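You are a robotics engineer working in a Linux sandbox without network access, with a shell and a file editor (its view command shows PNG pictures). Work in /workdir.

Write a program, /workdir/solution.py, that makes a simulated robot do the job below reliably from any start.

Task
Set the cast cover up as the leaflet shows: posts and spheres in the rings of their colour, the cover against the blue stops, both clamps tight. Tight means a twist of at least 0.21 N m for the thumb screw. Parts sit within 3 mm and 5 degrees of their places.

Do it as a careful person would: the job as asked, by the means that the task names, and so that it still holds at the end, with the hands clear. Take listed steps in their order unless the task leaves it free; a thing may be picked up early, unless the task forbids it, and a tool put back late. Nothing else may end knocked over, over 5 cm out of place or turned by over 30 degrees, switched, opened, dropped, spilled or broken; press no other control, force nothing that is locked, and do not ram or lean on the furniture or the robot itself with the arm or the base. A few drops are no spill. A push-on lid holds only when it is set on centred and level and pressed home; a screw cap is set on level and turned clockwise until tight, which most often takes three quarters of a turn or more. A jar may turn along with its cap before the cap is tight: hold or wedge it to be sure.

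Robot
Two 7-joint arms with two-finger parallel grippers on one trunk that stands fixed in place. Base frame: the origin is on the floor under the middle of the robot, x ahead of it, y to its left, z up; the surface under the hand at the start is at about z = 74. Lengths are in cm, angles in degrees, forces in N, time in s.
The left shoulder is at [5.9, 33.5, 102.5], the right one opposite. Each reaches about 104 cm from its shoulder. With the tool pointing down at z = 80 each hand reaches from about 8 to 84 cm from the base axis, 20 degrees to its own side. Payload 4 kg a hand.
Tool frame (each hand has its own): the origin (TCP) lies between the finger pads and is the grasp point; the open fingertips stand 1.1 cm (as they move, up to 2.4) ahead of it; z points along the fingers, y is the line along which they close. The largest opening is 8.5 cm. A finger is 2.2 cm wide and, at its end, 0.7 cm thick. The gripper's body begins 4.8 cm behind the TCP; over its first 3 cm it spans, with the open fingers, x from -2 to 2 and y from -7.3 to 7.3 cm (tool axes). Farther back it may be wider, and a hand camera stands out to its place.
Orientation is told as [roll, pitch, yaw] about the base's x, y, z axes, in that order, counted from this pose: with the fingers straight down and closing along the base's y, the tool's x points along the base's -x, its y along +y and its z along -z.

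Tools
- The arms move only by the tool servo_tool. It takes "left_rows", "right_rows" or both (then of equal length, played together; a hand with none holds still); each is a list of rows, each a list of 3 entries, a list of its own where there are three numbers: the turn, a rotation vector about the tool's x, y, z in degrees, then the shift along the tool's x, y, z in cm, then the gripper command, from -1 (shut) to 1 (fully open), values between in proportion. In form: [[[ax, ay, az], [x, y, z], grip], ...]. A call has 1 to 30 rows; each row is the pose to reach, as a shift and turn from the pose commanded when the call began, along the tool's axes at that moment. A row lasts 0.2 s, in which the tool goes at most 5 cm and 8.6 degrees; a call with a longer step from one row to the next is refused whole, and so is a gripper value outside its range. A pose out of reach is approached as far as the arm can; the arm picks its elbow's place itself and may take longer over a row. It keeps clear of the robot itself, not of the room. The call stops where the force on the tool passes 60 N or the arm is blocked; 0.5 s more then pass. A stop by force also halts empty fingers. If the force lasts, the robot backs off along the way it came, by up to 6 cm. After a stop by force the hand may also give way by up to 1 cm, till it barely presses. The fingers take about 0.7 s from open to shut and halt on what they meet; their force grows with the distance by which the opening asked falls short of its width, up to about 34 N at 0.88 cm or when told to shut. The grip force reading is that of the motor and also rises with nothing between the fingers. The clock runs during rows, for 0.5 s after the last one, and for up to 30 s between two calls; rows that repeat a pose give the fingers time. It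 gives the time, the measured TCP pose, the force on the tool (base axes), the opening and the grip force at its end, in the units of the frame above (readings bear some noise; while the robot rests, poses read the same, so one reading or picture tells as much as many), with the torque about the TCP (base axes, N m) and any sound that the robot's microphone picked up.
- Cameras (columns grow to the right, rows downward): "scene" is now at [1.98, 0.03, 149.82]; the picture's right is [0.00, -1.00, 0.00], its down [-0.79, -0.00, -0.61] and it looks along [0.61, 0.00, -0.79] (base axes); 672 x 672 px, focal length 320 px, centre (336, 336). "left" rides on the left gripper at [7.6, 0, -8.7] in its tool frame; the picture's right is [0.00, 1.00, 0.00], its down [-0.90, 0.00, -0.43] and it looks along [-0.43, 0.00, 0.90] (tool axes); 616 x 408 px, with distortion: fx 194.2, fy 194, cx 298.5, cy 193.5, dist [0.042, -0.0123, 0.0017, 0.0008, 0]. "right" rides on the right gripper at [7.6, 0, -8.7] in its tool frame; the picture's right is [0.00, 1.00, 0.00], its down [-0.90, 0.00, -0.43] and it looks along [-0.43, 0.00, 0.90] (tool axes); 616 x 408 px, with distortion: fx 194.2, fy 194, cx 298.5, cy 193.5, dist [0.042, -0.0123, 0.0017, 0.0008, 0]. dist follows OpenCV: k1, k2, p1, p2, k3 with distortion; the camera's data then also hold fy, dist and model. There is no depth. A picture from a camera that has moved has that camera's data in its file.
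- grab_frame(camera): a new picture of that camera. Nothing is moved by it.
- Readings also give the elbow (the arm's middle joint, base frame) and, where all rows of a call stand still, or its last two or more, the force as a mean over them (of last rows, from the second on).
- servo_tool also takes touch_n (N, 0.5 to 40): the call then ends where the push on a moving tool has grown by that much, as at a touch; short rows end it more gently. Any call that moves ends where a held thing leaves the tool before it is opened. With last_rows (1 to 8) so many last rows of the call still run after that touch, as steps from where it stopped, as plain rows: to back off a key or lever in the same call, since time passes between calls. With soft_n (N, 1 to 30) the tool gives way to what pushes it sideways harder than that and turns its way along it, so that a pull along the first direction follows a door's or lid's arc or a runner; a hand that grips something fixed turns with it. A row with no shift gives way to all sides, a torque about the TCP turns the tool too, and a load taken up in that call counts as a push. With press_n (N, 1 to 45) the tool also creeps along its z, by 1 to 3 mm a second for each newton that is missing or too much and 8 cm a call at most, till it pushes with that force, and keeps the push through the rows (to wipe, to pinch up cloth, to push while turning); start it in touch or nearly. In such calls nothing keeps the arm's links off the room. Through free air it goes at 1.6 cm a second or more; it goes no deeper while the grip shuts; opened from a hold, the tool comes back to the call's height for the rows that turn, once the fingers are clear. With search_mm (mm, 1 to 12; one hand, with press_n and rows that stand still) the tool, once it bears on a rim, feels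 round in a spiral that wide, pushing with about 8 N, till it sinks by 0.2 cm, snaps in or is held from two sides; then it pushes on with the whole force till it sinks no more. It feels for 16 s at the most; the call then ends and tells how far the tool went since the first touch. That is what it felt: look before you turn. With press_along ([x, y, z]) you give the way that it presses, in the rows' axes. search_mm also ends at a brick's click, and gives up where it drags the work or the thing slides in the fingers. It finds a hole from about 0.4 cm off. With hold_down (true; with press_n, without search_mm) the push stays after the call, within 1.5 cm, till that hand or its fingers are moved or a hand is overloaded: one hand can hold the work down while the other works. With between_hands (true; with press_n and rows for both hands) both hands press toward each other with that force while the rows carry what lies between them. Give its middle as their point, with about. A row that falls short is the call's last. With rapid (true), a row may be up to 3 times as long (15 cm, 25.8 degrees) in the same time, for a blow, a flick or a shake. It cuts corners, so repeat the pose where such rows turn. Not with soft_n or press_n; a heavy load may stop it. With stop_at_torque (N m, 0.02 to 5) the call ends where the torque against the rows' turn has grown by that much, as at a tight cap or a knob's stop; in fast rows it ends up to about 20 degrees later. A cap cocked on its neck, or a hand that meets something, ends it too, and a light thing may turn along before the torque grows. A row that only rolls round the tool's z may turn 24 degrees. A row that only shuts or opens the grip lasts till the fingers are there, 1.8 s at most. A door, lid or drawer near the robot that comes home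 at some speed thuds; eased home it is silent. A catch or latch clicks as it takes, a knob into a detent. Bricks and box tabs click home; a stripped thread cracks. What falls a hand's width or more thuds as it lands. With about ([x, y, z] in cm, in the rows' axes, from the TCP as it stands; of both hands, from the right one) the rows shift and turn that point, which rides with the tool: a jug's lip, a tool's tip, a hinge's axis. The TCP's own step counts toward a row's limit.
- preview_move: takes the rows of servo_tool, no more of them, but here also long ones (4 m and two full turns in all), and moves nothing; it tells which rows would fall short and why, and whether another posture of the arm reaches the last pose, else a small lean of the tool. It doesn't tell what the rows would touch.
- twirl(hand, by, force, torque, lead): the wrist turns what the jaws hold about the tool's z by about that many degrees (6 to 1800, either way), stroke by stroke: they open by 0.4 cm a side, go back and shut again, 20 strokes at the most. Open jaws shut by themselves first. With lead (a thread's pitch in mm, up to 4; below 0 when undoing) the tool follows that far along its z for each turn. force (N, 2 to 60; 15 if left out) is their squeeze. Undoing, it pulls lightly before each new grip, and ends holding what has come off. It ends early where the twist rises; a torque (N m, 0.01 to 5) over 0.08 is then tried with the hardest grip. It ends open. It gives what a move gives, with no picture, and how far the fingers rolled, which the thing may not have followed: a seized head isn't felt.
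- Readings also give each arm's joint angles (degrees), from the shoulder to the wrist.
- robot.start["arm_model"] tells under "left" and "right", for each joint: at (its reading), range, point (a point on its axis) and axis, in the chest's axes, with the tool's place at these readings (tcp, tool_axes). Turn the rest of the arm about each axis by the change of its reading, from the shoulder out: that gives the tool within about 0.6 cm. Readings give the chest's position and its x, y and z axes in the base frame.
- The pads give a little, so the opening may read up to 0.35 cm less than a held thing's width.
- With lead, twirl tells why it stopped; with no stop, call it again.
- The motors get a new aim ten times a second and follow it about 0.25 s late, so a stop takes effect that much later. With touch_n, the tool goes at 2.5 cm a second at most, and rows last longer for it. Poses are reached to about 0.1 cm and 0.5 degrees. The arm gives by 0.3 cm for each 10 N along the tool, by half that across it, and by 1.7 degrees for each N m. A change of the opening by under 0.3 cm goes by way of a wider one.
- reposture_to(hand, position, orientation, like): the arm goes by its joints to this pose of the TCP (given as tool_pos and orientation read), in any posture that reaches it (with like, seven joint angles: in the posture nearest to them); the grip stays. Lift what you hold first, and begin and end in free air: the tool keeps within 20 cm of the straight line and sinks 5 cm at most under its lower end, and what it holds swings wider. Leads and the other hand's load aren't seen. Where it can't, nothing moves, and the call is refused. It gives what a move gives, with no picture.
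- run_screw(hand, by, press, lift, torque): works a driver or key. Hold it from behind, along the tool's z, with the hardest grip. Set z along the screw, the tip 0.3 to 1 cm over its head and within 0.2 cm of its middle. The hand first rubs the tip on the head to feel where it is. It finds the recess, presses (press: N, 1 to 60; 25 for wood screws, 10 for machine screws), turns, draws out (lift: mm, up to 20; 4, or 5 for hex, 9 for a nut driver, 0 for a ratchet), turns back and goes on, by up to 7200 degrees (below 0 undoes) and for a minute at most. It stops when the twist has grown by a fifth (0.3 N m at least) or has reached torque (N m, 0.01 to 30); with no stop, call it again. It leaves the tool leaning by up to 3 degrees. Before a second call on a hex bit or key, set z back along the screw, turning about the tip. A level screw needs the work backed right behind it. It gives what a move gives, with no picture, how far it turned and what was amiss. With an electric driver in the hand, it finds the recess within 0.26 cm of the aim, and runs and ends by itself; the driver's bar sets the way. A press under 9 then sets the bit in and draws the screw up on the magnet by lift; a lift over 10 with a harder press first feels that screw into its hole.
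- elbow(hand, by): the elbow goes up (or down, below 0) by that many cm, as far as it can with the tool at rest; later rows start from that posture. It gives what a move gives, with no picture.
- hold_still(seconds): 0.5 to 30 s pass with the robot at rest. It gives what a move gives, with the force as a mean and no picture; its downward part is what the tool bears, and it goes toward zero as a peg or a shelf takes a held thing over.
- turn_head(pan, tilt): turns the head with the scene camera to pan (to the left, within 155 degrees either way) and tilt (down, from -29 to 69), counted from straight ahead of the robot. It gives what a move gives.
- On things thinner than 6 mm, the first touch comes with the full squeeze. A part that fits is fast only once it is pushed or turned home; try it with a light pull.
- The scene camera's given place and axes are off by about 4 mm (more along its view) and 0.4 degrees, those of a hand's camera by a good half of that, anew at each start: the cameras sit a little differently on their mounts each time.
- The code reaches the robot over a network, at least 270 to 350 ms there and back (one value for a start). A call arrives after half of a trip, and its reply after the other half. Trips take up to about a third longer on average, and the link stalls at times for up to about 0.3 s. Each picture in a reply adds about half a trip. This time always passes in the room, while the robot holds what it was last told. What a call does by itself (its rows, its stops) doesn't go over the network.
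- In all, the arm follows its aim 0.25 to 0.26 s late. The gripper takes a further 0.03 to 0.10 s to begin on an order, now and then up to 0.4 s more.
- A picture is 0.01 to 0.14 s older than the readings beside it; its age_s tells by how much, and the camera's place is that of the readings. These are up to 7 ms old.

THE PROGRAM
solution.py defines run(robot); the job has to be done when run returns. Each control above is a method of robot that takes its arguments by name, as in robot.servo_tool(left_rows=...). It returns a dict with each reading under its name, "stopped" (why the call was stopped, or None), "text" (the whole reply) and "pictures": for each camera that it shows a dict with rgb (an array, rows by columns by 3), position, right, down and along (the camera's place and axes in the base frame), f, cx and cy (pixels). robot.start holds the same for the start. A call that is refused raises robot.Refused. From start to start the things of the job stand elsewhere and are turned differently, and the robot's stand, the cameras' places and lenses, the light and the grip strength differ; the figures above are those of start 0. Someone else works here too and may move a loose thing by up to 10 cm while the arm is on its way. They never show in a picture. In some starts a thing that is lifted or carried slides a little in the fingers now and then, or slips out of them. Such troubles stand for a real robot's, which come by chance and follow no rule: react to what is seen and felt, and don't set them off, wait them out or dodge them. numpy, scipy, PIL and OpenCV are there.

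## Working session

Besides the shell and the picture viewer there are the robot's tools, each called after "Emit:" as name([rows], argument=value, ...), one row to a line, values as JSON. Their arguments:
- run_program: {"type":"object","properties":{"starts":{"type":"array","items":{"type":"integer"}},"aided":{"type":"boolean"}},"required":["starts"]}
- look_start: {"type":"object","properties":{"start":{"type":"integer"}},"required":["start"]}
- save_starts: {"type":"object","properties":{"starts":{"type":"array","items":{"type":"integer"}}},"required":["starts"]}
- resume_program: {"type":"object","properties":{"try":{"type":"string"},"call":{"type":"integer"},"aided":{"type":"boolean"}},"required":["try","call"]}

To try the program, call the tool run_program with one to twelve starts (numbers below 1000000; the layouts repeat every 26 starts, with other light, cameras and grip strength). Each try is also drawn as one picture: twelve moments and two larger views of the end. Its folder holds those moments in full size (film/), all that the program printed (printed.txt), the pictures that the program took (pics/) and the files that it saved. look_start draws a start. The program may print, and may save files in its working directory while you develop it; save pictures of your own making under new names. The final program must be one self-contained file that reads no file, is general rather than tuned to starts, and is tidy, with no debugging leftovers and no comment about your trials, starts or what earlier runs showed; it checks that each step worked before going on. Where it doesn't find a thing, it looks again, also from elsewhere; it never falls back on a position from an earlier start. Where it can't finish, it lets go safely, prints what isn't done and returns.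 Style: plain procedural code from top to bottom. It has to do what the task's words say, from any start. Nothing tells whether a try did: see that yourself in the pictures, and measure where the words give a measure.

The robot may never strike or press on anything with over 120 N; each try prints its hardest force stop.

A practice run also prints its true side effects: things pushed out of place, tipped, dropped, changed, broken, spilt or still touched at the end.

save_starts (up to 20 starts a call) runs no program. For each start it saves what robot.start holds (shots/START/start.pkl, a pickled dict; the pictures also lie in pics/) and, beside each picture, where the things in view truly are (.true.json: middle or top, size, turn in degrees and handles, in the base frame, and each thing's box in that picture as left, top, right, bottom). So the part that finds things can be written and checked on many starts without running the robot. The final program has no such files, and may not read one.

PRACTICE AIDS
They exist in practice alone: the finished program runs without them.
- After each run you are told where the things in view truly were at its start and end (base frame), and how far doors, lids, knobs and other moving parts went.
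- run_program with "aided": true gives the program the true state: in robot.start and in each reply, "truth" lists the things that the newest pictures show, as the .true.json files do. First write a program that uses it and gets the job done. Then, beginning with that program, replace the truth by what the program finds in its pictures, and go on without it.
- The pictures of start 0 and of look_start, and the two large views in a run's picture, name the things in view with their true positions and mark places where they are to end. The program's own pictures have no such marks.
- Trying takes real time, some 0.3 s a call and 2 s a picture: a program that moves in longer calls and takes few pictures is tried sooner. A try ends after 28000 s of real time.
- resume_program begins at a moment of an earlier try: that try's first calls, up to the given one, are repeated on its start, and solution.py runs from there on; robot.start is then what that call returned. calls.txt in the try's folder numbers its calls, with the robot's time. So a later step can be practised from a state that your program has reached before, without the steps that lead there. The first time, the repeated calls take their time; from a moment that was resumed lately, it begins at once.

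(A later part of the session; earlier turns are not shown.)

```bash
cd /workdir; sed -n 405,422p runs/023_start372/calls.txt; python - <<'E'
import cv2,numpy as np
ims=[]
for n in ['456_left','457_right','463_left','464_right','511_left','512_right']:
    im=cv2.imread(f'runs/023_start372/pics/{n}.png'); cv2.putText(im,n,(5,20),0,0.7,(0,255,255),2); ims.append(im)
cv2.imwrite('/tmp/a.png',np.vstack([np.hstack(ims[i:i+2]) for i in (0,2,4)]))
E
sed -n 1,219p src/c2_render.py | grep -n "def " ; sed -n 100,337p src/c3_find.py
```

```text
405 769.4 s servo_tool
406 770.9 s servo_tool
407 775.0 s servo_tool
408 780.7 s servo_tool
409 781.0 s grab_frame
410 781.7 s grab_frame
411 783.8 s servo_tool
412 785.1 s servo_tool
413 787.7 s servo_tool
414 789.5 s servo_tool
415 790.9 s servo_tool
416 791.2 s grab_frame
417 791.9 s grab_frame
418 794.3 s servo_tool
419 805.9 s reposture_to
420 808.6 s servo_tool
421 809.0 s grab_frame
422 811.4 s servo_tool
5:def rays_through(view, pixels):
10:def window_rays(view, window):
15:def draw(view, pieces, pose):
37:def paint(depth, materials, layers):
44:def prepare(view):
70:def likelihood(colours, material):
77:def likeness(colours, material):
86:def backdrop(view, things):
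99:def evidence(back, where, material):
112:def score(thing, backs):
131:def outline(thing, back):
161:def find_edges(back, pixels, normals, materials, under, span):
185:def fit(thing, backs, spans=(6, 4, 3, 2, 2)):

    x = differential_evolution(misfit, [(-5, 5)] * 3 + [(-50, 50)] * 3, popsize=60, maxiter=150, seed=0,
                               polish=False, vectorized=True, updating='deferred').x
    near, pose = nearest_views(backs, seed), pose_from(seed + x[:3], attitudes(x).T)
    guesses = [{'kind': 'cover', 'pose': pose @ turn(Z * yaw), 'freedom': FREE} for yaw in (0, 90, 180, 270)]
    return [judged(fit(guess, near, (9, 9, 6, 6, 4, 2, 2)), backs) for guess in guesses]


@cache
def spine(kind):
    """Points along a part's length, with their materials and weights; also the direction of that length."""
    axis = 0 if kind == 'strap' else 2
    points, materials, weights = [], [], []
    for part in solids(kind):
        low, high = part['points'].min(0), part['points'].max(0)
        count = int(np.ceil((high - low)[axis] / 0.7 - 0.1)) if min(high - low) > 0.1 else 0
        for s in (np.arange(count) + 0.5) / count:
            points.append(np.where(np.arange(3) == axis, low + s * (high - low), (low + high) / 2))
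            materials.append(MATERIAL['steel'] if part['material'] == MATERIAL['mirror'] else part['material'])
            weights.append((high - low)[1] * (high - low)[axis] / count)
    return np.array(points), materials, np.array(weights), np.eye(3)[axis]


def guess_part(kind, material, seed, grid, volumes, backs):
    """The best fit of the part among poses that put a piece of that material at the seed."""
    points, materials, weights, axis = spine(kind)
    headings = np.vstack([Z, -Z, [apply(turn(Z * a), X) for a in range(0, 360, 15)], directions(90)])
    anchors = points[np.array(materials) == material]
    lifts = np.array([-0.8, 0, 0.8])[:, None, None, None, None] * Z
    spots = seed + lifts + ((points - anchors[:, None]) @ axis)[:, None, :, None] * headings[:, None]
    merit = sum(w * look_up(volumes[m], grid, spots[..., k, :]) for k, (m, w) in enumerate(zip(materials, weights)))
    merit -= (spots[..., 2] < S['table'] + 0.1) @ weights
    merit[..., :26] += 0.6
    guesses = []
    for _ in range(14):
        lift, anchor, k = np.unravel_index(merit.argmax(), merit.shape)
        merit[:, :, headings @ headings[k] > 0.93] = -np.inf
        attitudes = [turn(swing(Z, headings[k]))]
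        if kind == 'strap':
            level = turn(Z * np.degrees(np.arctan2(headings[k][1], headings[k][0])))
            attitudes = [level @ turn(-Y * np.degrees(np.arcsin(headings[k][2]))) @ turn(X * roll) for roll in (0, 90)]
        for attitude in attitudes:
            guess = {'kind': kind, 'pose': shift(seed + lifts[lift].ravel()) @ attitude @ shift(-anchors[anchor]), 'freedom': FREE}
            guesses.append(max((judged(other, backs) for other in [guess, *resting(guess, backs)]), key=merit_of))
    best = max((judged(fit(guess, backs), backs) for guess in sorted(guesses, key=merit_of)[-5:]), key=merit_of)
    return max(best, refit(best, backs), key=merit_of)


def sunk(thing):
    """Whether the part's middle line runs inside the table or a fixture, other than in a hole."""
    line = apply(thing['pose'], spine(thing['kind'])[0])
    inside = line[line[:, 2] < surface(line) + 0.05]
    return len(inside) > 0 and cKDTree(np.array(seats(thing['kind']))[:, :2]).query(inside[:, :2])[0].max() > 0.5


def merit_of(thing):
    """How well the pictures bear the thing out, less for a pose that is unlikely."""
    on_its_head = thing['kind'] == 'button' and thing['pose'][2, 2] < -0.7
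    oddness = thing['sunk'] + 0.5 * thing['doubt'] + 0.4 * on_its_head
    return thing['score'] * (0.1 + thing.get('support', 0)) * thing.get('credit', 1) / (1 + oddness)


def surface(points):
    """The height of the table or of the fixture under each point."""
    eye = S['plate'][:3, 3] + 1e6 * Z
    rays = (points - eye) / 1e6
    tops = [eye[2] + cast(part, thing['pose'], eye, rays) * rays[..., 2]
            for thing in S['things'] if thing['kind'] in HOLES for part in solids(thing['kind']) if part['material'] != MATERIAL['print']]
    return np.maximum(np.max(tops, axis=0), S['table'])


def places(kind):
    return [S['plate'] @ place for place in PLACES[kind]]


def seats(kind):
    """The points at which a round part may sit in a hole."""
    holes = {**HOLES, 'standoff': [(0, 0, 2.5)] * (kind == 'button')}
    points = [apply(thing['pose'], hole) for thing in S['things'] for hole in holes.get(thing['kind'], [])]
    return [np.r_[point[:2], S['table'] + 7.35] for point in points] if kind == 'screw' else points


def seated(kind, place):
    """A part at rest in its place or in a hole, with the freedom that is left to it there."""
    in_wide_hole = kind == 'button' and place[2, 3] < S['table'] + 3.6
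    thing = {'kind': kind, 'pose': place, 'credit': AT_REST, 'freedom': FLAT * (1 if kind == 'cover' else 0.08 if in_wide_hole else 0.02)}
    if kind in ('strap', 'screw'):
        pivot, turns = (np.zeros(3), [10 * Z]) if kind == 'strap' else (-SCREW_LENGTH * Z, [2 * X, 2 * Y])
        thing['freedom'] = np.array([np.r_[np.cross(np.radians(w), centre(thing) - apply(place, pivot)), w] for w in turns])
    if kind == 'screw':
        thing['freedom'] = np.r_[thing['freedom'], FREE[[2]], 0.05 * FREE[:2]]
    return thing


def lying(kind, pose):
    return {'kind': kind, 'pose': pose, 'freedom': FLAT, 'credit': AT_REST}


def resting(thing, backs):
    """The thing in each nearby pose in which it could be at rest."""
    kind, pose, middle = thing['kind'], thing['pose'], centre(thing)
    sight = backs[0]['view']['pose'][:3, 3] - middle
    up, tilt = pose[2, :3], np.radians(LYING_TILT.get(kind, 90))
    ups = {'cover': [Z], 'strap': [Z, -Z, Y, -Y, X, -X]}.get(kind, [Z, -Z, unit(np.r_[up[:2] + 1e-6, 0]) * np.sin(tilt) + Z * np.cos(tilt)])
    found = []
    for side in (side for side in ups if side @ up > 0.5):
        level = shift(middle) @ turn(swing(pose[:3, :3] @ side, Z)) @ shift(-middle) @ pose
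        lowest = corners({'kind': kind, 'pose': level})[:, 2].min()
        found.append(lying(kind, shift(sight / sight[2] * (surface(middle) - lowest)) @ level))
    if kind not in ROUND:
        found += [seated(kind, place) for place in places(kind) if norm(centre({'kind': kind, 'pose': place}) - middle) < 1.5]
    elif up[2] > 0.7:
        near = [seat for seat in seats(kind) if norm(seat - pose[:3, 3]) < 1.5]
        found += [seated(kind, shift(*seat[:2], (pose[2, 3] if kind == 'screw' else seat[2]))) for seat in near]
    return found


def refit(thing, backs):
    """The thing fitted anew to these views, either way round; a pose at rest gets the benefit of the doubt."""
    kind = thing['kind']
    middle = MODELS[kind][0]['points'].mean(0)
    flips = (0 * Y, Y, X, Z) if kind == 'strap' else (0 * Y, Y)
    poses = [thing['pose'] @ shift(middle) @ turn(180 * axis) @ shift(-middle) for axis in flips]
    loose = [fit({'kind': kind, 'pose': pose, 'freedom': FREE}, backs) for pose in poses]
    guesses = [guess for other in loose for guess in resting(other, backs)]
    if kind == 'button':
        heads = [shift(apply(pose, middle)) for pose in (thing['pose'], loose[0]['pose'])]
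        poses = [head @ turn(Y * angle) for head in heads for angle in (0, 180)]
        poses += [heads[1] @ turn(Z * yaw) @ turn(Y * 90) for yaw in range(0, 360, 45)]
        guesses += [guess for pose in poses for guess in resting({'kind': kind, 'pose': pose @ shift(-middle)}, backs)]
    guesses = [fit(guess, backs) for guess in guesses]
    return max((judged(guess, backs) for guess in loose + guesses), key=merit_of)


def nearest_views(backs, point, count=7):
    """The backdrops of the views that see the point from nearest."""
    seeing = []
    for back in backs:
        view = back['view']
        column, row = project(view, point).round().astype(int)
        height, width = back['depth'].shape
        if 0 <= column < width and 0 <= row < height and back['materials'][row, column] != MATERIAL['robot']:
            seeing.append(back)
    return sorted(seeing, key=lambda back: norm(back['view']['pose'][:3, 3] - point))[:count]


def missing(kind):
    return COUNTS.get(kind, 1) - sum(thing['kind'] == kind for thing in S['things'])


def forget(thing):
    """Takes a thing that wasn't where it seemed to be for missing; that spot is trusted less from now on."""
    S['things'] = without(thing)
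    S['forgotten'].append((thing['kind'], centre(thing)))


def convincing(thing):
    body = apply(thing['pose'], MODELS[thing['kind']][0]['points'].mean(0))
    match = 0.05 if thing.get('credit', 1) > 1 else 0.2
    support = max(0.12, 0.24 - 0.2 * thing['match'])
    return thing['match'] > match and thing['support'] > support and thing['outline'] > 20 and body[2] > surface(body) + 0.1


def find_parts(material, kinds, views):
    """Adds the missing parts of these kinds that the views show, starting from patches of the material."""
    material = MATERIAL[material]
    backs = [backdrop(view, S['things']) for view in views]
    grid = table_grid(0.5, np.arange(0.4, 11, 0.6))
    volumes = {m: votes(backs, m, grid) for m in {m for kind in kinds for m in spine(kind)[1]}}
    free = grid[..., 2] > surface(grid[:, :, 0])[..., None] + 0.3
    strength = gaussian_filter(np.maximum(volumes[material], 0) * free, (0.8, 0.8, 0.5), mode='nearest') * free
    guesses = []
    for _ in range(2 * sum(map(missing, kinds)) + 3):
        cell = np.unravel_index(strength.argmax(), strength.shape)
        if strength[cell] < 0.15:
            break
        seed, near = grid[cell], nearest_views(backs, grid[cell])
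        strength[norm((grid - seed) * (1, 1, 0.5), axis=-1) < 1.6] = 0
        if not near:
            continue
        found = [guess_part(kind, material, seed, grid, volumes, near) for kind in kinds]
        guesses += found
        best = max(found, key=merit_of)
        if convincing(best):
            for spot in apply(best['pose'], spine(best['kind'])[0]):
                strength[norm(grid - spot, axis=-1) < 1.5] = 0
    while guesses:
        best = max(guesses, key=merit_of)
        guesses = [guess for guess in guesses if guess is not best]
        twins = [thing for thing in S['things'] if thing['kind'] == best['kind']]
        if convincing(best) and missing(best['kind']) and all(gap(best, twin) > 0 for twin in twins):
            S['things'].append(best)
            backs = [backdrop(view, S['things']) for view in views]
            guesses = [judged(guess, nearest_views(backs, centre(guess))) for guess in guesses if gap(guess, best) > -0.3]


def find_seated(kind, views):
    """Tries every hole for a missing part that hardly stands out from the fixture."""
    for _ in range(missing(kind)):
        backs = [backdrop(view, S['things']) for view in views]
        guesses = [judged(seated(kind, shift(seat)), nearest_views(backs, seat)) for seat in seats(kind)]
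        found = []
        for guess in sorted((guess for guess in guesses if guess['score']), key=lambda guess: guess['match'])[-6:]:
            near = nearest_views(backs, guess['pose'][:3, 3])
            found += [judged(fit(guess, near), near), refit(guess, near)]
        found = [guess for guess in found if convincing(guess) and guess.get('credit', 1) > 1]
        if not found:
            break
        S['things'].append(max(found, key=merit_of))


def gap(part, thing):
    """How far the middle line of the part keeps from the thing's surface; negative inside it."""
    points = apply(inv(thing['pose']) @ part['pose'], spine(part['kind'])[0])
    return min((points @ p['planes'][:, :3].T + p['planes'][:, 3]).max(1).min() for p in MODELS[thing['kind']])


def find_large(views):
    """Adds the missing fixtures and the cover that the views show."""
    for kind in filter(missing, (*FIXTURES, 'cover')):
        backs = [backdrop(view, S['things']) for view in views]
        guesses = list(filter(convincing, find_flat(kind, backs)))
        if kind == 'cover' and not any(guess['support'] > 0.45 for guess in guesses):
            guesses += filter(convincing, find_cover_askew(backs))
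        S['things'] += sorted(guesses, key=merit_of)[-1:]


def find_missing(views):
    """Searches the views for every thing that is not known yet."""
    find_large(views)
    for material, kinds in (('red', ('pillar', 'strap')), ('blue', ('post',)), ('gold', ('standoff',)), ('white', ('sphere',)),
                            ('black', ('screw',)), ('steel', ('sphere', 'screw', 'button'))):
        for _ in range(2):
            wanted = [kind for kind in kinds if missing(kind)]
            if wanted:
                find_parts(material, wanted, views)
        if len(kinds) == 1 or material == 'steel':
            find_seated(kinds[-1], views)
```

View /tmp/a.png

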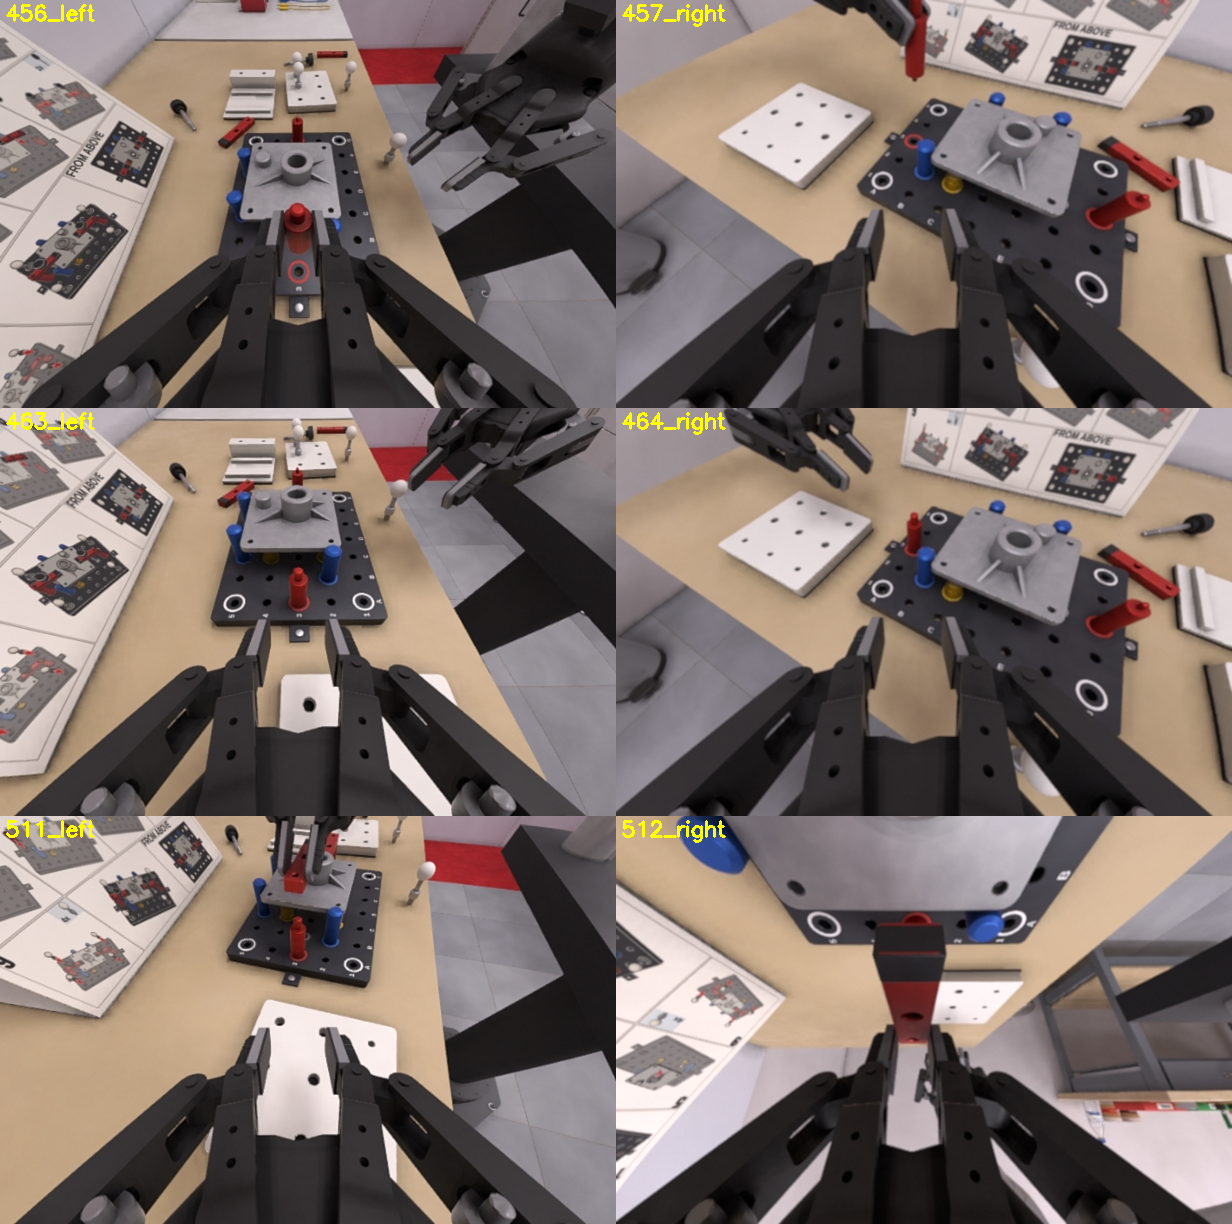

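```bash
cd /workdir; sed -n 1,95p src/b_models.py | grep -n "pillar\|'post'\|standoff\|button" | cut -c1-220; sed -n 108,219p src/c2_render.py; python - <<'E'
import cv2,numpy as np
ims=[]
for n in ['064_right','084_right','398_right','400_right','421_right','423_right','426_right','428_right','441_right','443_left','446_left','410_left']:
    im=cv2.imread(f'runs/023_start372/pics/{n}.png'); cv2.putText(im,n,(5,20),0,0.7,(0,255,255),2); ims.append(im)
cv2.imwrite('/tmp/a.png',np.vstack([np.hstack(ims[i:i+3]) for i in (0,3,6,9)]))
E
```

```text
77:    'standoff': [rod(1.0, (0, 2.5), 'gold', chamfer=0.1), rod(0.5, (-1.3, 0), 'gold'), rod(0.33, (2.4, 2.51), 'void')],
78:    'button': [rod(0.8, (0, 0.95), 'mirror'), rod(0.8, (0.95, 1.25), 'steel', chamfer=0.25), rod(0.8, (-0.01, 0.02), 'steel'),
80:    'post': [rod(1.0, (0, 4.95), 'blue', chamfer=0.25), rod(0.5, (-1.3, 0), 'blue')],
81:    'pillar': [rod(1.0, (0, 4.4), 'red'), rod(0.5, (-1.3, 0), 'red'), rod(0.3, (4.4, 5.2), 'red')],
    odds = np.where(high == MATERIAL['room'], np.minimum(odds + 3, 0.3), odds)
    return np.where(high == MATERIAL['robot'], 0, np.tanh(odds / 3))


def score(thing, backs):
    """The evidence for the thing summed over its silhouettes, and their area, both in square cm."""
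    total = area = 0
    for back in backs:
        view = back['view']
        layers = draw(view, MODELS[thing['kind']], thing['pose'])
        for window, distance, material in layers:
            shown = (distance < back['depth'][window]) & (back['materials'][window] != MATERIAL['robot'])
            rows, columns = np.nonzero(shown)
            where, distance = (rows + window[0].start, columns + window[1].start), distance[shown]
            size = np.square(distance / view['lens'][0, 0]) * np.minimum(1, 30 / distance) ** 2
            for (down, across), other, _ in layers:
                inside = (where[0] >= down.start) & (where[0] < down.stop) & (where[1] >= across.start) & (where[1] < across.stop)
                size[inside] *= other[where[0][inside] - down.start, where[1][inside] - across.start] >= distance[inside]
            total += evidence(back, where, material[shown]) @ size
            area += size @ (material[shown] != back['materials'][where])
    return total, area


def outline(thing, back):
    """Points on the thing's visible outline: in space, in the picture, their outward normals and materials."""
    view, pose, pieces = back['view'], thing['pose'], MODELS[thing['kind']]
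    found = []
    for i, part in enumerate(pieces):
        points = apply(pose, part['points'])
        hull = cv2.convexHull(project(view, points).astype(np.float32), returnPoints=False)[:, 0]
        loop = points[np.r_[hull, hull[0]]]
        sides = np.diff(project(view, loop), axis=0)
        lengths = np.r_[0, np.cumsum(norm(sides, axis=1) + 1e-6)]
        places = np.interp(np.arange(1, lengths[-1], max(2, lengths[-1] / 150)), lengths, np.arange(len(loop)))
        side = places.astype(int)
        spots = loop[side] + (loop[side + 1] - loop[side]) * (places - side)[:, None]
        if part['material'] not in (MATERIAL['print'], MATERIAL['room']):
            found.append(np.c_[spots, unit(sides[side])[:, ::-1] * (1, -1), np.full((len(side), 2), (part['material'], i))])
    found = np.vstack(found)
    pixels, depth = project(view, found[:, :3]), (found[:, :3] - view['pose'][:3, 3]) @ view['pose'][:3, 2]
    keep = (depth > 4) & ((pixels > 3) & (pixels < np.array(view['rgb'].shape[1::-1]) - 4)).all(1)
    found, pixels, depth = found[keep], pixels[keep], depth[keep]
    where = tuple(pixels.round().astype(int).T[::-1])
    keep = (back['depth'][where] > depth - 0.35) & (back['materials'][where] != MATERIAL['robot'])
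    rays = rays_through(view, pixels + 1.2 * found[:, 3:5])
    under = np.full(len(rays), -1)
    for i, part in enumerate(pieces):
        distance = np.where(found[:, 6] == i, np.inf, cast(part, pose, view['pose'][:3, 3], rays))
        keep &= (distance > depth - 0.35) & (np.isinf(distance) | (found[:, 5] != part['material']))
        under[np.isfinite(distance)] = part['material']
    return found[keep, :3], pixels[keep], found[keep, 3:5], found[keep, 5].astype(int), under[keep]


def find_edges(back, pixels, normals, materials, under, span):
    """Along each normal: how many pixels off the real edge lies, and how clear it is, from 0 to 1."""
    view = back['view']
    steps = np.arange(-span - 3, span + 4)
    lines = (pixels[:, None] + normals[:, None] * steps[:, None]).clip(0, np.array(view['rgb'].shape[1::-1]) - 1)
    light, colours = np.sqrt(sample(view['rgb'], lines) * view['gain']), sample(view['colour'], lines)
    behind = back['materials'][tuple(np.moveaxis(lines.round().astype(int), -1, 0)[::-1])]
    clear = (behind != MATERIAL['robot'])[:, 3:-3]
    behind = np.where(under[:, None] < 0, behind, under[:, None])
    rival = np.maximum(likelihood(colours, behind), likelihood(colours, MATERIAL['print']) - 1)
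    own = likeness(colours, materials[:, None])
    own = np.where(materials[:, None] == MATERIAL['mirror'], np.maximum(own, likelihood(colours, MATERIAL['steel'])), own)
    own = 0.5 + 0.5 * np.tanh((own - rival) / 3)
    change = light[:, 3:-1] - light[:, 1:-3]
    slope = np.sqrt(np.square(change.mean(-1)) + 8 * change.var(-1))
    top = (slope[:, 1:-1] >= slope[:, :-2]) & (slope[:, 1:-1] >= slope[:, 2:])
    inner, outer = np.maximum(own[:, 1:-5], own[:, 2:-4]), np.minimum(own[:, 5:-1], own[:, 6:])
    sides = np.where(behind[:, 3:-3] == materials[:, None], 1.6 * inner, inner * (1 - 0.85 * outer))
    clarity = np.tanh(slope[:, 1:-1] / 0.08) * sides * top * clear
    rows, best = np.arange(len(lines)), (clarity / (1 + np.square(steps[3:-3] / span))).argmax(1)
    fine = peak(slope[rows, best], slope[rows, best + 1], slope[rows, best + 2]).clip(-0.5, 0.5)
    return steps[3:-3][best] + fine, clarity[rows, best]


def fit(thing, backs, spans=(6, 4, 3, 2, 2)):
    """Moves the thing until its outline lies on the pictures' edges, keeping it out of the table.

    Each row of its freedom is a shift and a turn about its centre, of the size that may be expected.
    Returns the moved thing, with the share of its outline that the pictures bear out.
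    """
    thing, freedom = dict(thing), thing['freedom']
    total = np.zeros(len(freedom))
    for span in spans:
        middle = centre(thing)
        normal_matrix, gradient, support, count = np.eye(len(freedom)), -total, 0, 0
        for back in backs:
            points, pixels, normals, materials, under = outline(thing, back)
            if len(points) < 4:
                continue
            offsets, clarity = find_edges(back, pixels, normals, materials, under, span)
            motion = freedom[:, None, :3] + np.cross(np.radians(freedom[:, None, 3:]), points - middle)
            slopes = ((project(back['view'], points + 1e-3 * motion) - pixels) * normals).sum(-1) * 1e3
            weights = clarity / (1 + np.square(offsets / (0.4 * span)))
            normal_matrix = normal_matrix + slopes * weights @ slopes.T
            gradient = gradient + slopes @ (weights * offsets)
            support, count = support + weights.sum(), count + len(points)
        below = corners(thing)[corners(thing)[:, 2] < S['table'] - 0.02]
        lifts = (freedom[:, None, :3] + np.cross(np.radians(freedom[:, None, 3:]), below - middle))[..., 2]
        firmness = 3e4 / (len(below) + 1)
        step = np.linalg.solve(normal_matrix + firmness * lifts @ lifts.T, gradient + firmness * lifts @ (S['table'] - below[:, 2]))
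        total += step
        change = step @ freedom
        thing['pose'] = shift(middle + change[:3]) @ turn(change[3:]) @ shift(-middle) @ thing['pose']
        thing['support'], thing['outline'] = support / (count + 10), count
    return thing


FREE = np.diag([1, 1, 1, 20, 20, 20.0])
FLAT = FREE[[0, 1, 5]]
```

View /tmp/a.png

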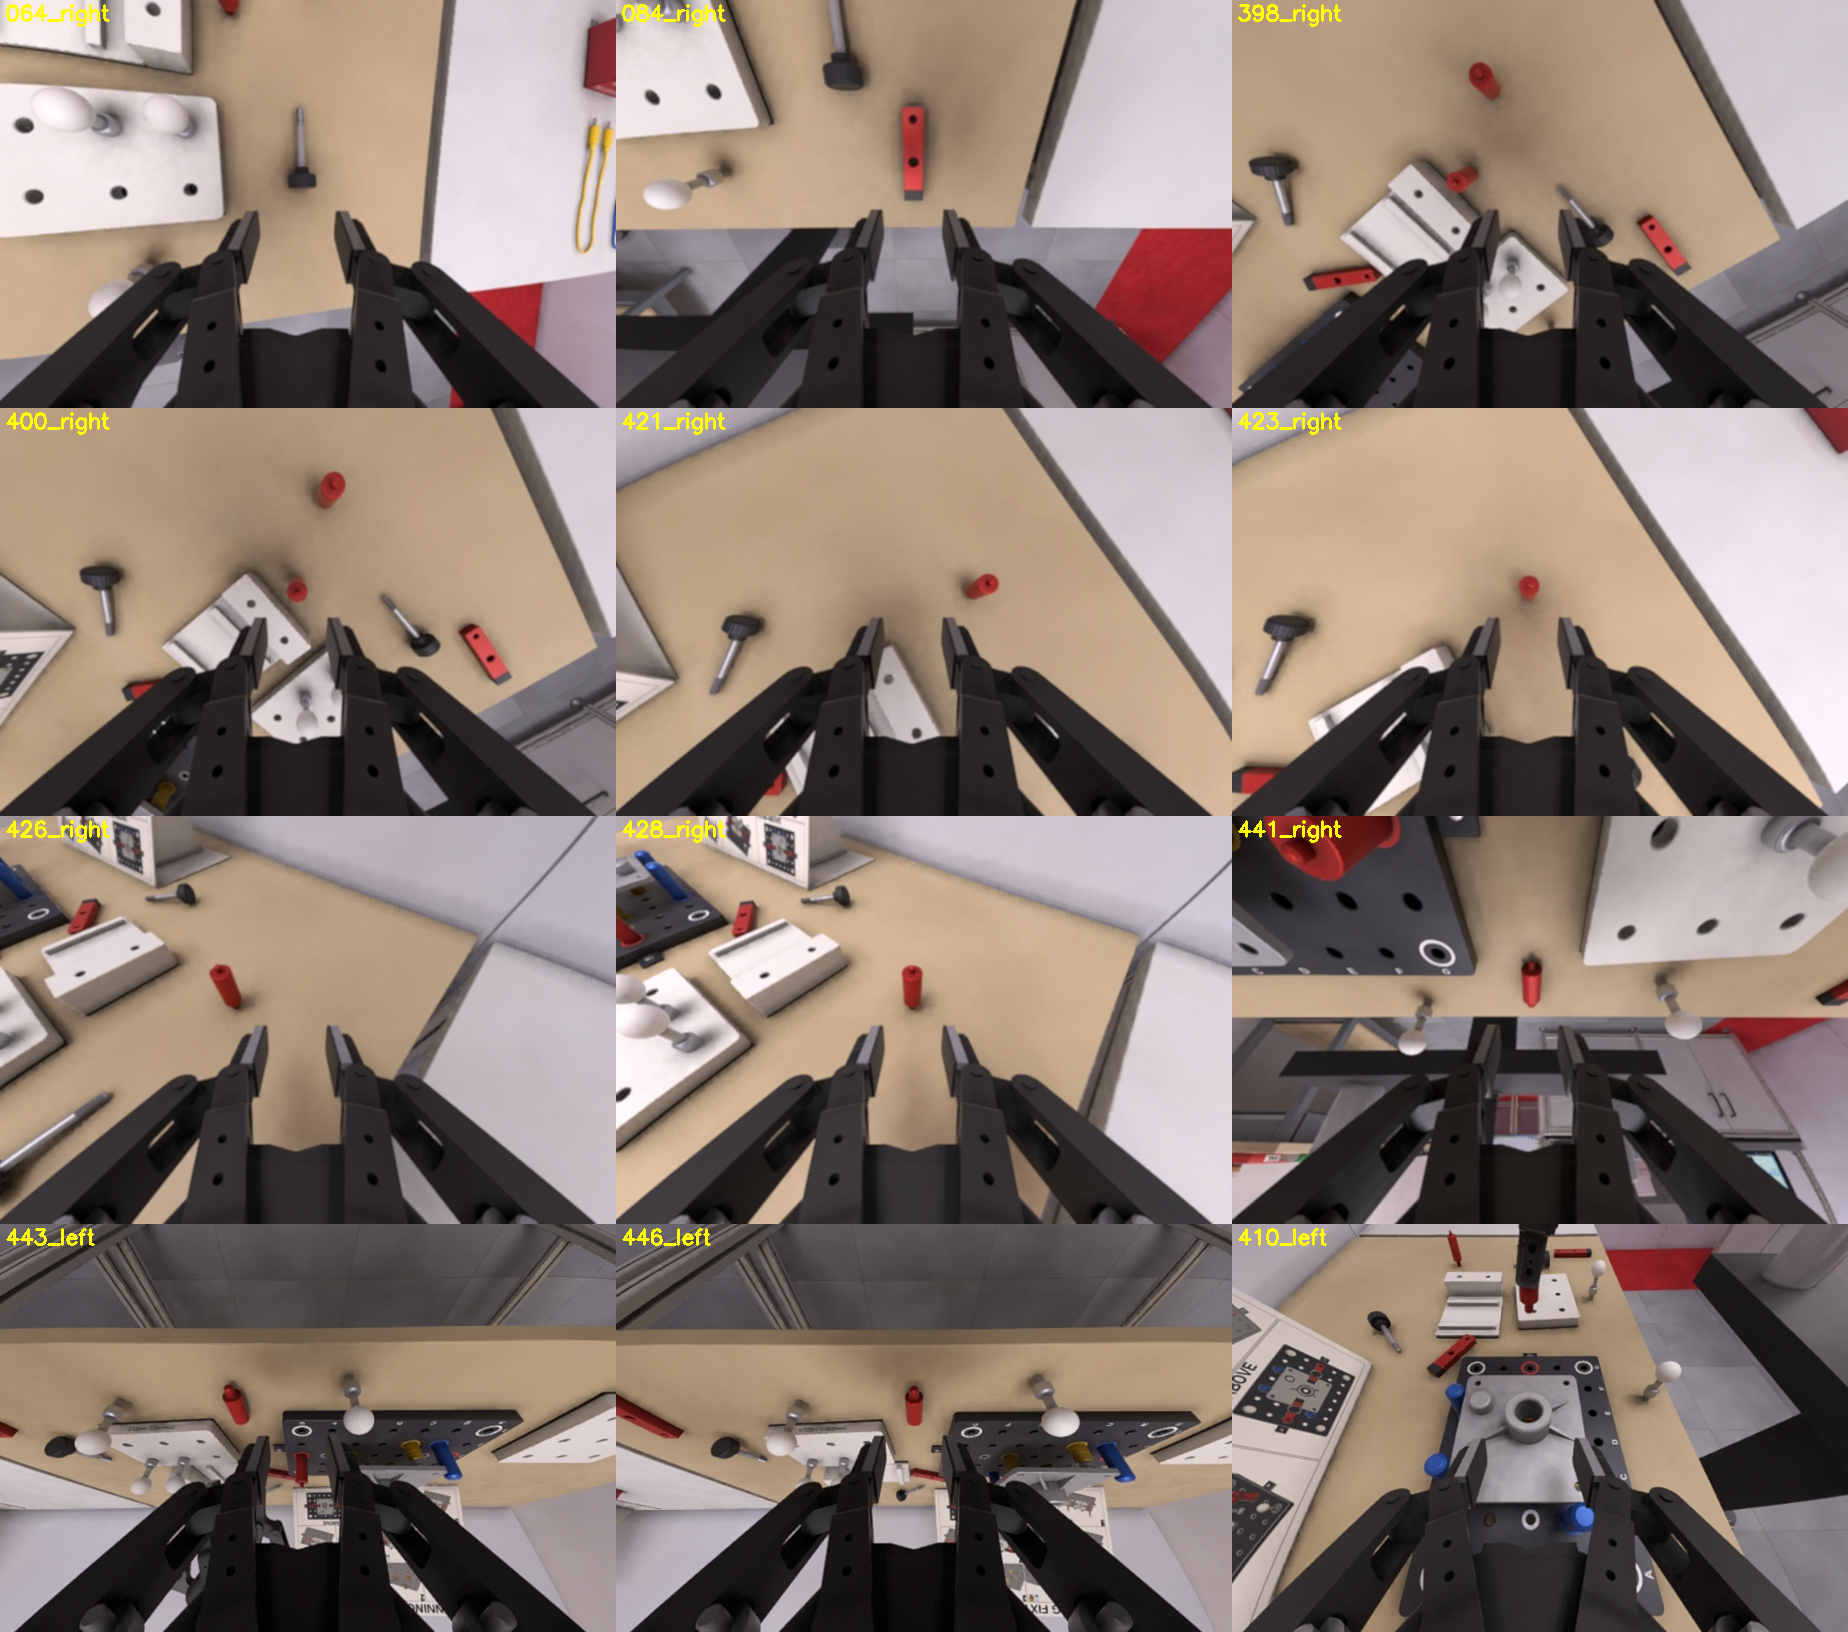

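```bash
cd /workdir; python - <<'E'
import cv2,numpy as np
ims=[]
for n,(x,y) in [('426_right',(226,170)),('428_right',(296,170)),('441_right',(299,165)),('443_left',(236,180)),('446_left',(298,180)),('456_left',(298,228)),('457_right',(299,50)),('463_left',(298,180)),('464_right',(298,125)),('464_right',(500,205))]:
    im=cv2.imread(f'runs/023_start372/pics/{n}.png')[y-40:y+40,x-32:x+32]; im=cv2.resize(im,None,fx=5,fy=5,interpolation=cv2.INTER_CUBIC); cv2.putText(im,n,(5,20),0,0.7,(0,255,255),2); ims.append(im)
cv2.imwrite('/tmp/a.png',np.vstack([np.hstack(ims[i:i+5]) for i in (0,5)]))
E
sed -n 376,404p runs/023_start372/calls.txt | tr '\n' ';'; sed -n 219,240p src/c2_render.py; sed -n 36,100p src/c3_find.py; cat dev.py
```

```text
376 702.6 s grab_frame;377 705.0 s servo_tool;378 705.4 s grab_frame;379 718.1 s servo_tool;380 719.9 s servo_tool;381 720.3 s grab_frame;382 722.7 s servo_tool;383 723.1 s grab_frame;384 726.0 s servo_tool;385 729.1 s servo_tool;386 731.6 s servo_tool;387 733.1 s servo_tool;388 735.2 s servo_tool;389 736.6 s servo_tool;390 740.1 s servo_tool;391 741.7 s servo_tool;392 743.5 s servo_tool;393 744.8 s servo_tool;394 746.1 s servo_tool;395 746.5 s grab_frame;396 752.2 s servo_tool;397 752.6 s grab_frame;398 756.0 s servo_tool;399 757.4 s servo_tool;400 757.8 s grab_frame;401 761.4 s servo_tool;402 762.6 s servo_tool;403 766.0 s servo_tool;404 767.3 s servo_tool;FLAT = FREE[[0, 1, 5]]
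            seen[k] += layer[..., 1] * visible
    return np.moveaxis(total / (seen + 0.5), 0, -1)


def table_grid(cell, heights):
    low, high = S['edges']
    axes = np.arange(low[0] - 2, min(high[0], 50), cell), np.arange(low[1], high[1], cell), heights - PLATE_THICKNESS
    return apply(S['plate'], np.stack(np.meshgrid(*axes, indexing='ij'), -1))


def judged(thing, backs):
    thing['score'], area = score(thing, backs)
    thing['match'] = thing['score'] / (area + 1)
    thing['sunk'] = thing['kind'] in COUNTS and sunk(thing)
    thing['doubt'] = sum(kind == thing['kind'] and norm(spot - centre(thing)) < 1.5 for kind, spot in S['forgotten'])
    return thing


def find_flat(kind, backs):
    """Guesses at a thing that lies flat on the table, from the shape of its footprint."""
    height, material, xs, ys = {'leaflet': (0.5, 'white', (0, 1.5), (-21, 21)), 'cover': (0.6, 'cast', (-6.2, 6.2), (-6.8, 6.8)),
                                'post rack': (2, 'white', (-7.8, 7.8), (-7.8, 7.8)),
                                'sphere rack': (2, 'white', (-5.5, 5.5), (-7.8, 7.8)),
                                'strap rest': (1.2, 'white', (-5.5, 5.5), (-7.8, 7.8))}[kind]
    cell = 0.5
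    grid = table_grid(cell, np.array([height]))
    image, grid = votes(backs, MATERIAL[material], grid)[..., 0], grid[:, :, 0]
    patch = level_grid(*[np.arange(-48, 49) * cell] * 2, 0)
    yaws, responses = np.arange(-90, 90, 4), []
    for yaw in yaws:
        x, y, _ = np.moveaxis(apply(turn(-Z * yaw), patch), -1, 0)
        outside = np.max([xs[0] - x, x - xs[1] - 6 * (kind == 'leaflet'), ys[0] - y, y - ys[1]], axis=0)
        template = 1.0 * ((outside < 0) & (x < xs[1])) - ((outside > 0) & (outside < 2) & (x < xs[1] + 2))
        responses.append(cv2.filter2D(image, -1, template, borderType=cv2.BORDER_CONSTANT))
    responses, guesses = np.array(responses), []
    for _ in range(3):
        k, i, j = np.unravel_index(responses.argmax(), responses.shape)
        pose = shift(*grid[i, j, :2], S['table']) @ turn(Z * yaws[k] + turn_of(S['plate']))
        for yaw in {'cover': (0, 90, 180, 270), 'strap rest': (0, 180)}.get(kind, (0,)):
            guesses.append(judged(fit({'kind': kind, 'pose': pose @ turn(Z * yaw), 'freedom': FLAT}, backs, (9, 6, 4, 2, 2)), backs))
        responses[:, norm(grid - grid[i, j], axis=-1) < 7] = -np.inf
    return guesses


def look_up(volume, grid, points):
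    """The volume's values in the grid's cells that hold these points."""
    steps = np.array([grid[1, 0, 0], grid[0, 1, 0], grid[0, 0, 1]]) - grid[0, 0, 0]
    cells = np.round((points - grid[0, 0, 0]) @ inv(steps)).astype(int).clip(0, np.array(grid.shape[:3]) - 1)
    return volume[tuple(np.moveaxis(cells, -1, 0))]


def find_cover_askew(backs):
    """Guesses at a cover that lies tilted on other things: its flange is to be of cast metal, and a border around it not."""
    grid = table_grid(0.5, np.arange(0.4, 13, 0.6))
    volume = votes(backs, MATERIAL['cast'], grid)
    seed = grid[np.unravel_index(gaussian_filter(volume, (6, 6, 2)).argmax(), volume.shape)]
    patch = level_grid(np.linspace(-6.8, 6.8, 13), np.linspace(-7.4, 7.4, 13), 0.4).reshape(-1, 3)
    weights = np.where((abs(patch[:, :2]) < (6.2, 6.8)).all(1), 1, -1.5)

    def attitudes(x):
        return (Rotation.from_rotvec(x[3:].T * (1, 1, 0), degrees=True) * Rotation.from_rotvec(x[3:].T * Z, degrees=True)).as_matrix()

    def misfit(x):
        return -look_up(volume, grid, seed + x[:3].T[:, None] + patch @ attitudes(x).transpose(0, 2, 1)) @ weights

import pickle,glob,time,sys,os
for f in sorted(glob.glob('/workdir/src/[a-w]*.py')): exec(compile(open(f).read(),f,'exec'))
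from PIL import Image
np.set_printoptions(suppress=True,linewidth=200,precision=2)
LAY=[0,1,2,3,5,6,8,11,16,18,22,24]
def save(n,a): Image.fromarray(np.ascontiguousarray(np.clip(a,0,255).astype(np.uint8))).save('/workdir/v/'+n+'.png')
def sheet(ims,cols,n='a',sc=1):
    ims=list(ims)
    while len(ims)%cols: ims.append(ims[0]*0)
    a=np.vstack([np.hstack(ims[i:i+cols]) for i in range(0,len(ims),cols)])
    save(n,cv2.resize(a,None,fx=sc,fy=sc,interpolation=cv2.INTER_AREA if sc<1 else cv2.INTER_CUBIC))
def load(s,run='011'):
    st,O=pickle.load(open(f'/workdir/runs/{run}_start{s}/survey.pkl','rb'))
    S.clear(); S['forgotten']=[]; S['mounts']={k:np.eye(4) for k in ('left','right','scene')}; S['now']=st
    S['shoulder']={h:np.array(st['chest position'])+np.array(st['arm_model'][h]['point'][1]) for h in HANDS}
    first=[make_view(k,p) for k,p in st['pictures'].items()]
    views=[];T={}
    for o in O:
        S['now']=o['r']; views.append(make_view(o['hand'],o))
        for t in o['truth'] or []: T[(t['name'],tuple(t['centre']))]=t
    cf=f'/workdir/v/cal{run}_{s}.pkl'
    if os.path.exists(cf): S['mounts'],S['plate']=pickle.load(open(cf,'rb'))
    else:
        S['plate']=calibrate(views+[v for v in first if v['name']!='scene'],find_plate(first)); pickle.dump((S['mounts'],S['plate']),open(cf,'wb'))
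    for v in views+first: v['pose']=v['given']@S['mounts'][v['name']]
    S['table']=S['plate'][2,3]-1.6
    return views,first,list(T.values())
def rect(v,o,ex,ey,w,h,res):
    i,j=np.meshgrid((np.arange(w)-w/2)*res,(np.arange(h)-h/2)*res)
    uv=project(v,np.array(o)+i[...,None]*np.array(ex)+j[...,None]*np.array(ey)).astype(np.float32)
    return cv2.remap(v['rgb'],uv,None,cv2.INTER_CUBIC)
NAMES={'standoff':'standoff','rest button':'button','stop post':'post','datum sphere':'sphere','heel pillar':'pillar','clamp strap':'strap','cast gearbox cover':'cover','thumb screw':'screw'}
def ready(s,run='011'):
    V,F,T=load(s,run); S['edges']=np.array([[-19,-55],[45,55.]]); S['tan']={}
    for v in V: prepare(v)
    return V,F,T
def boxcentre(t):
    P=np.vstack([p['points'] for p in MODELS[t['kind']]]); return apply(t['pose'],(P.min(0)+P.max(0))/2)
def overlay(v,things,sc=3,crop=None,others=()):
    x0,y0,x1,y1=crop or (0,0,616,408)
    M=np.float32([[sc,0,-x0*sc+(sc-1)/2],[0,sc,-y0*sc+(sc-1)/2]])
    a=np.ascontiguousarray(cv2.warpAffine(v['rgb'],M,(int((x1-x0)*sc),int((y1-y0)*sc)),flags=cv2.INTER_CUBIC).clip(0,255).astype(np.uint8))
    for t in things:
        b=backdrop(v,[o for o in [*things,*others] if o is not t])
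        for p in outline(t,b)[1]:
            q=M@[*p,1]; cv2.circle(a,(int(round(q[0])),int(round(q[1]))),0 if sc<4 else 1,(0,255,0),-1)
    return a
def crops(t,V,others=(),n=6,size=220,pad=1.25):
    c=centre(t); out=[]
    def vis(v): return len(outline(t,backdrop(v,[o for o in others if o is not t]))[0])
    for v in sorted(V,key=lambda v:-vis(v))[:n]:
        uv=project(v,corners(t)); m=(uv.min(0)+uv.max(0))/2; h=max((uv.max(0)-uv.min(0)).max()/2*pad,12); h=min(h,300)
        out.append(cv2.resize(overlay(v,[t],size/2/h,(m[0]-h,m[1]-h,m[0]+h,m[1]+h),others),(size,size)))
    while len(out)<n: out.append(out[0]*0)
    return out
def full(s,run='011'):
    V,F,T=ready(s,run); S['edges']=find_table_edges(V)
    for v in V: prepare(v)
    S['things']=[{'kind':'plate','pose':S['plate']}]
    return V,F,T
def tilt(t): return np.degrees(np.arccos(np.clip(t['pose'][2,2],-1,1)))
def report(T,verbose=True):
    used=[];out=[]
    for t in S['things'][1:]:
        c=boxcentre(t); m=min((x for x in T if NAMES[x['name']]==t['kind']),key=lambda x:norm(c-x['centre']),default=None)
        if m is not None and norm(c-m['centre'])>3: m=None
        if m: used.append(m)
        bad=m is not None and (norm(c-m['centre'])>0.22 or (abs(tilt(t)-m['tilt'])>5 and t['kind']!='strap'))
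        if verbose or bad or (m is None and t['kind'] in('standoff','button','post','sphere','cover')): print('  %-11s'%t['kind'],c-[*S['plate'][:2,3],74],'t%.0f m%.2f s%.2f n%d'%(tilt(t),t['match'],t['support'],t['outline']),*( (c-m['centre'],m['tilt']) if m else ()),'BAD'*int(bad))
    for x in T:
        if not any(x is u for u in used): print('  MISSED',x['name'],np.array(x['centre'])-[*S['plate'][:2,3],74],x['tilt'])
    ms={k:missing(k) for k in (*COUNTS,*FIXTURES) if missing(k)}
    if ms: print('  missing',ms)
def extra_views(path):
    out=[]
    for o in pickle.load(open(path,'rb')):
        S['now']=o['r']; v=prepare(make_view(o['hand'],o)); v['tag']=o.get('tag'); v['truth']=o.get('truth'); out.append(v)
    return out
```

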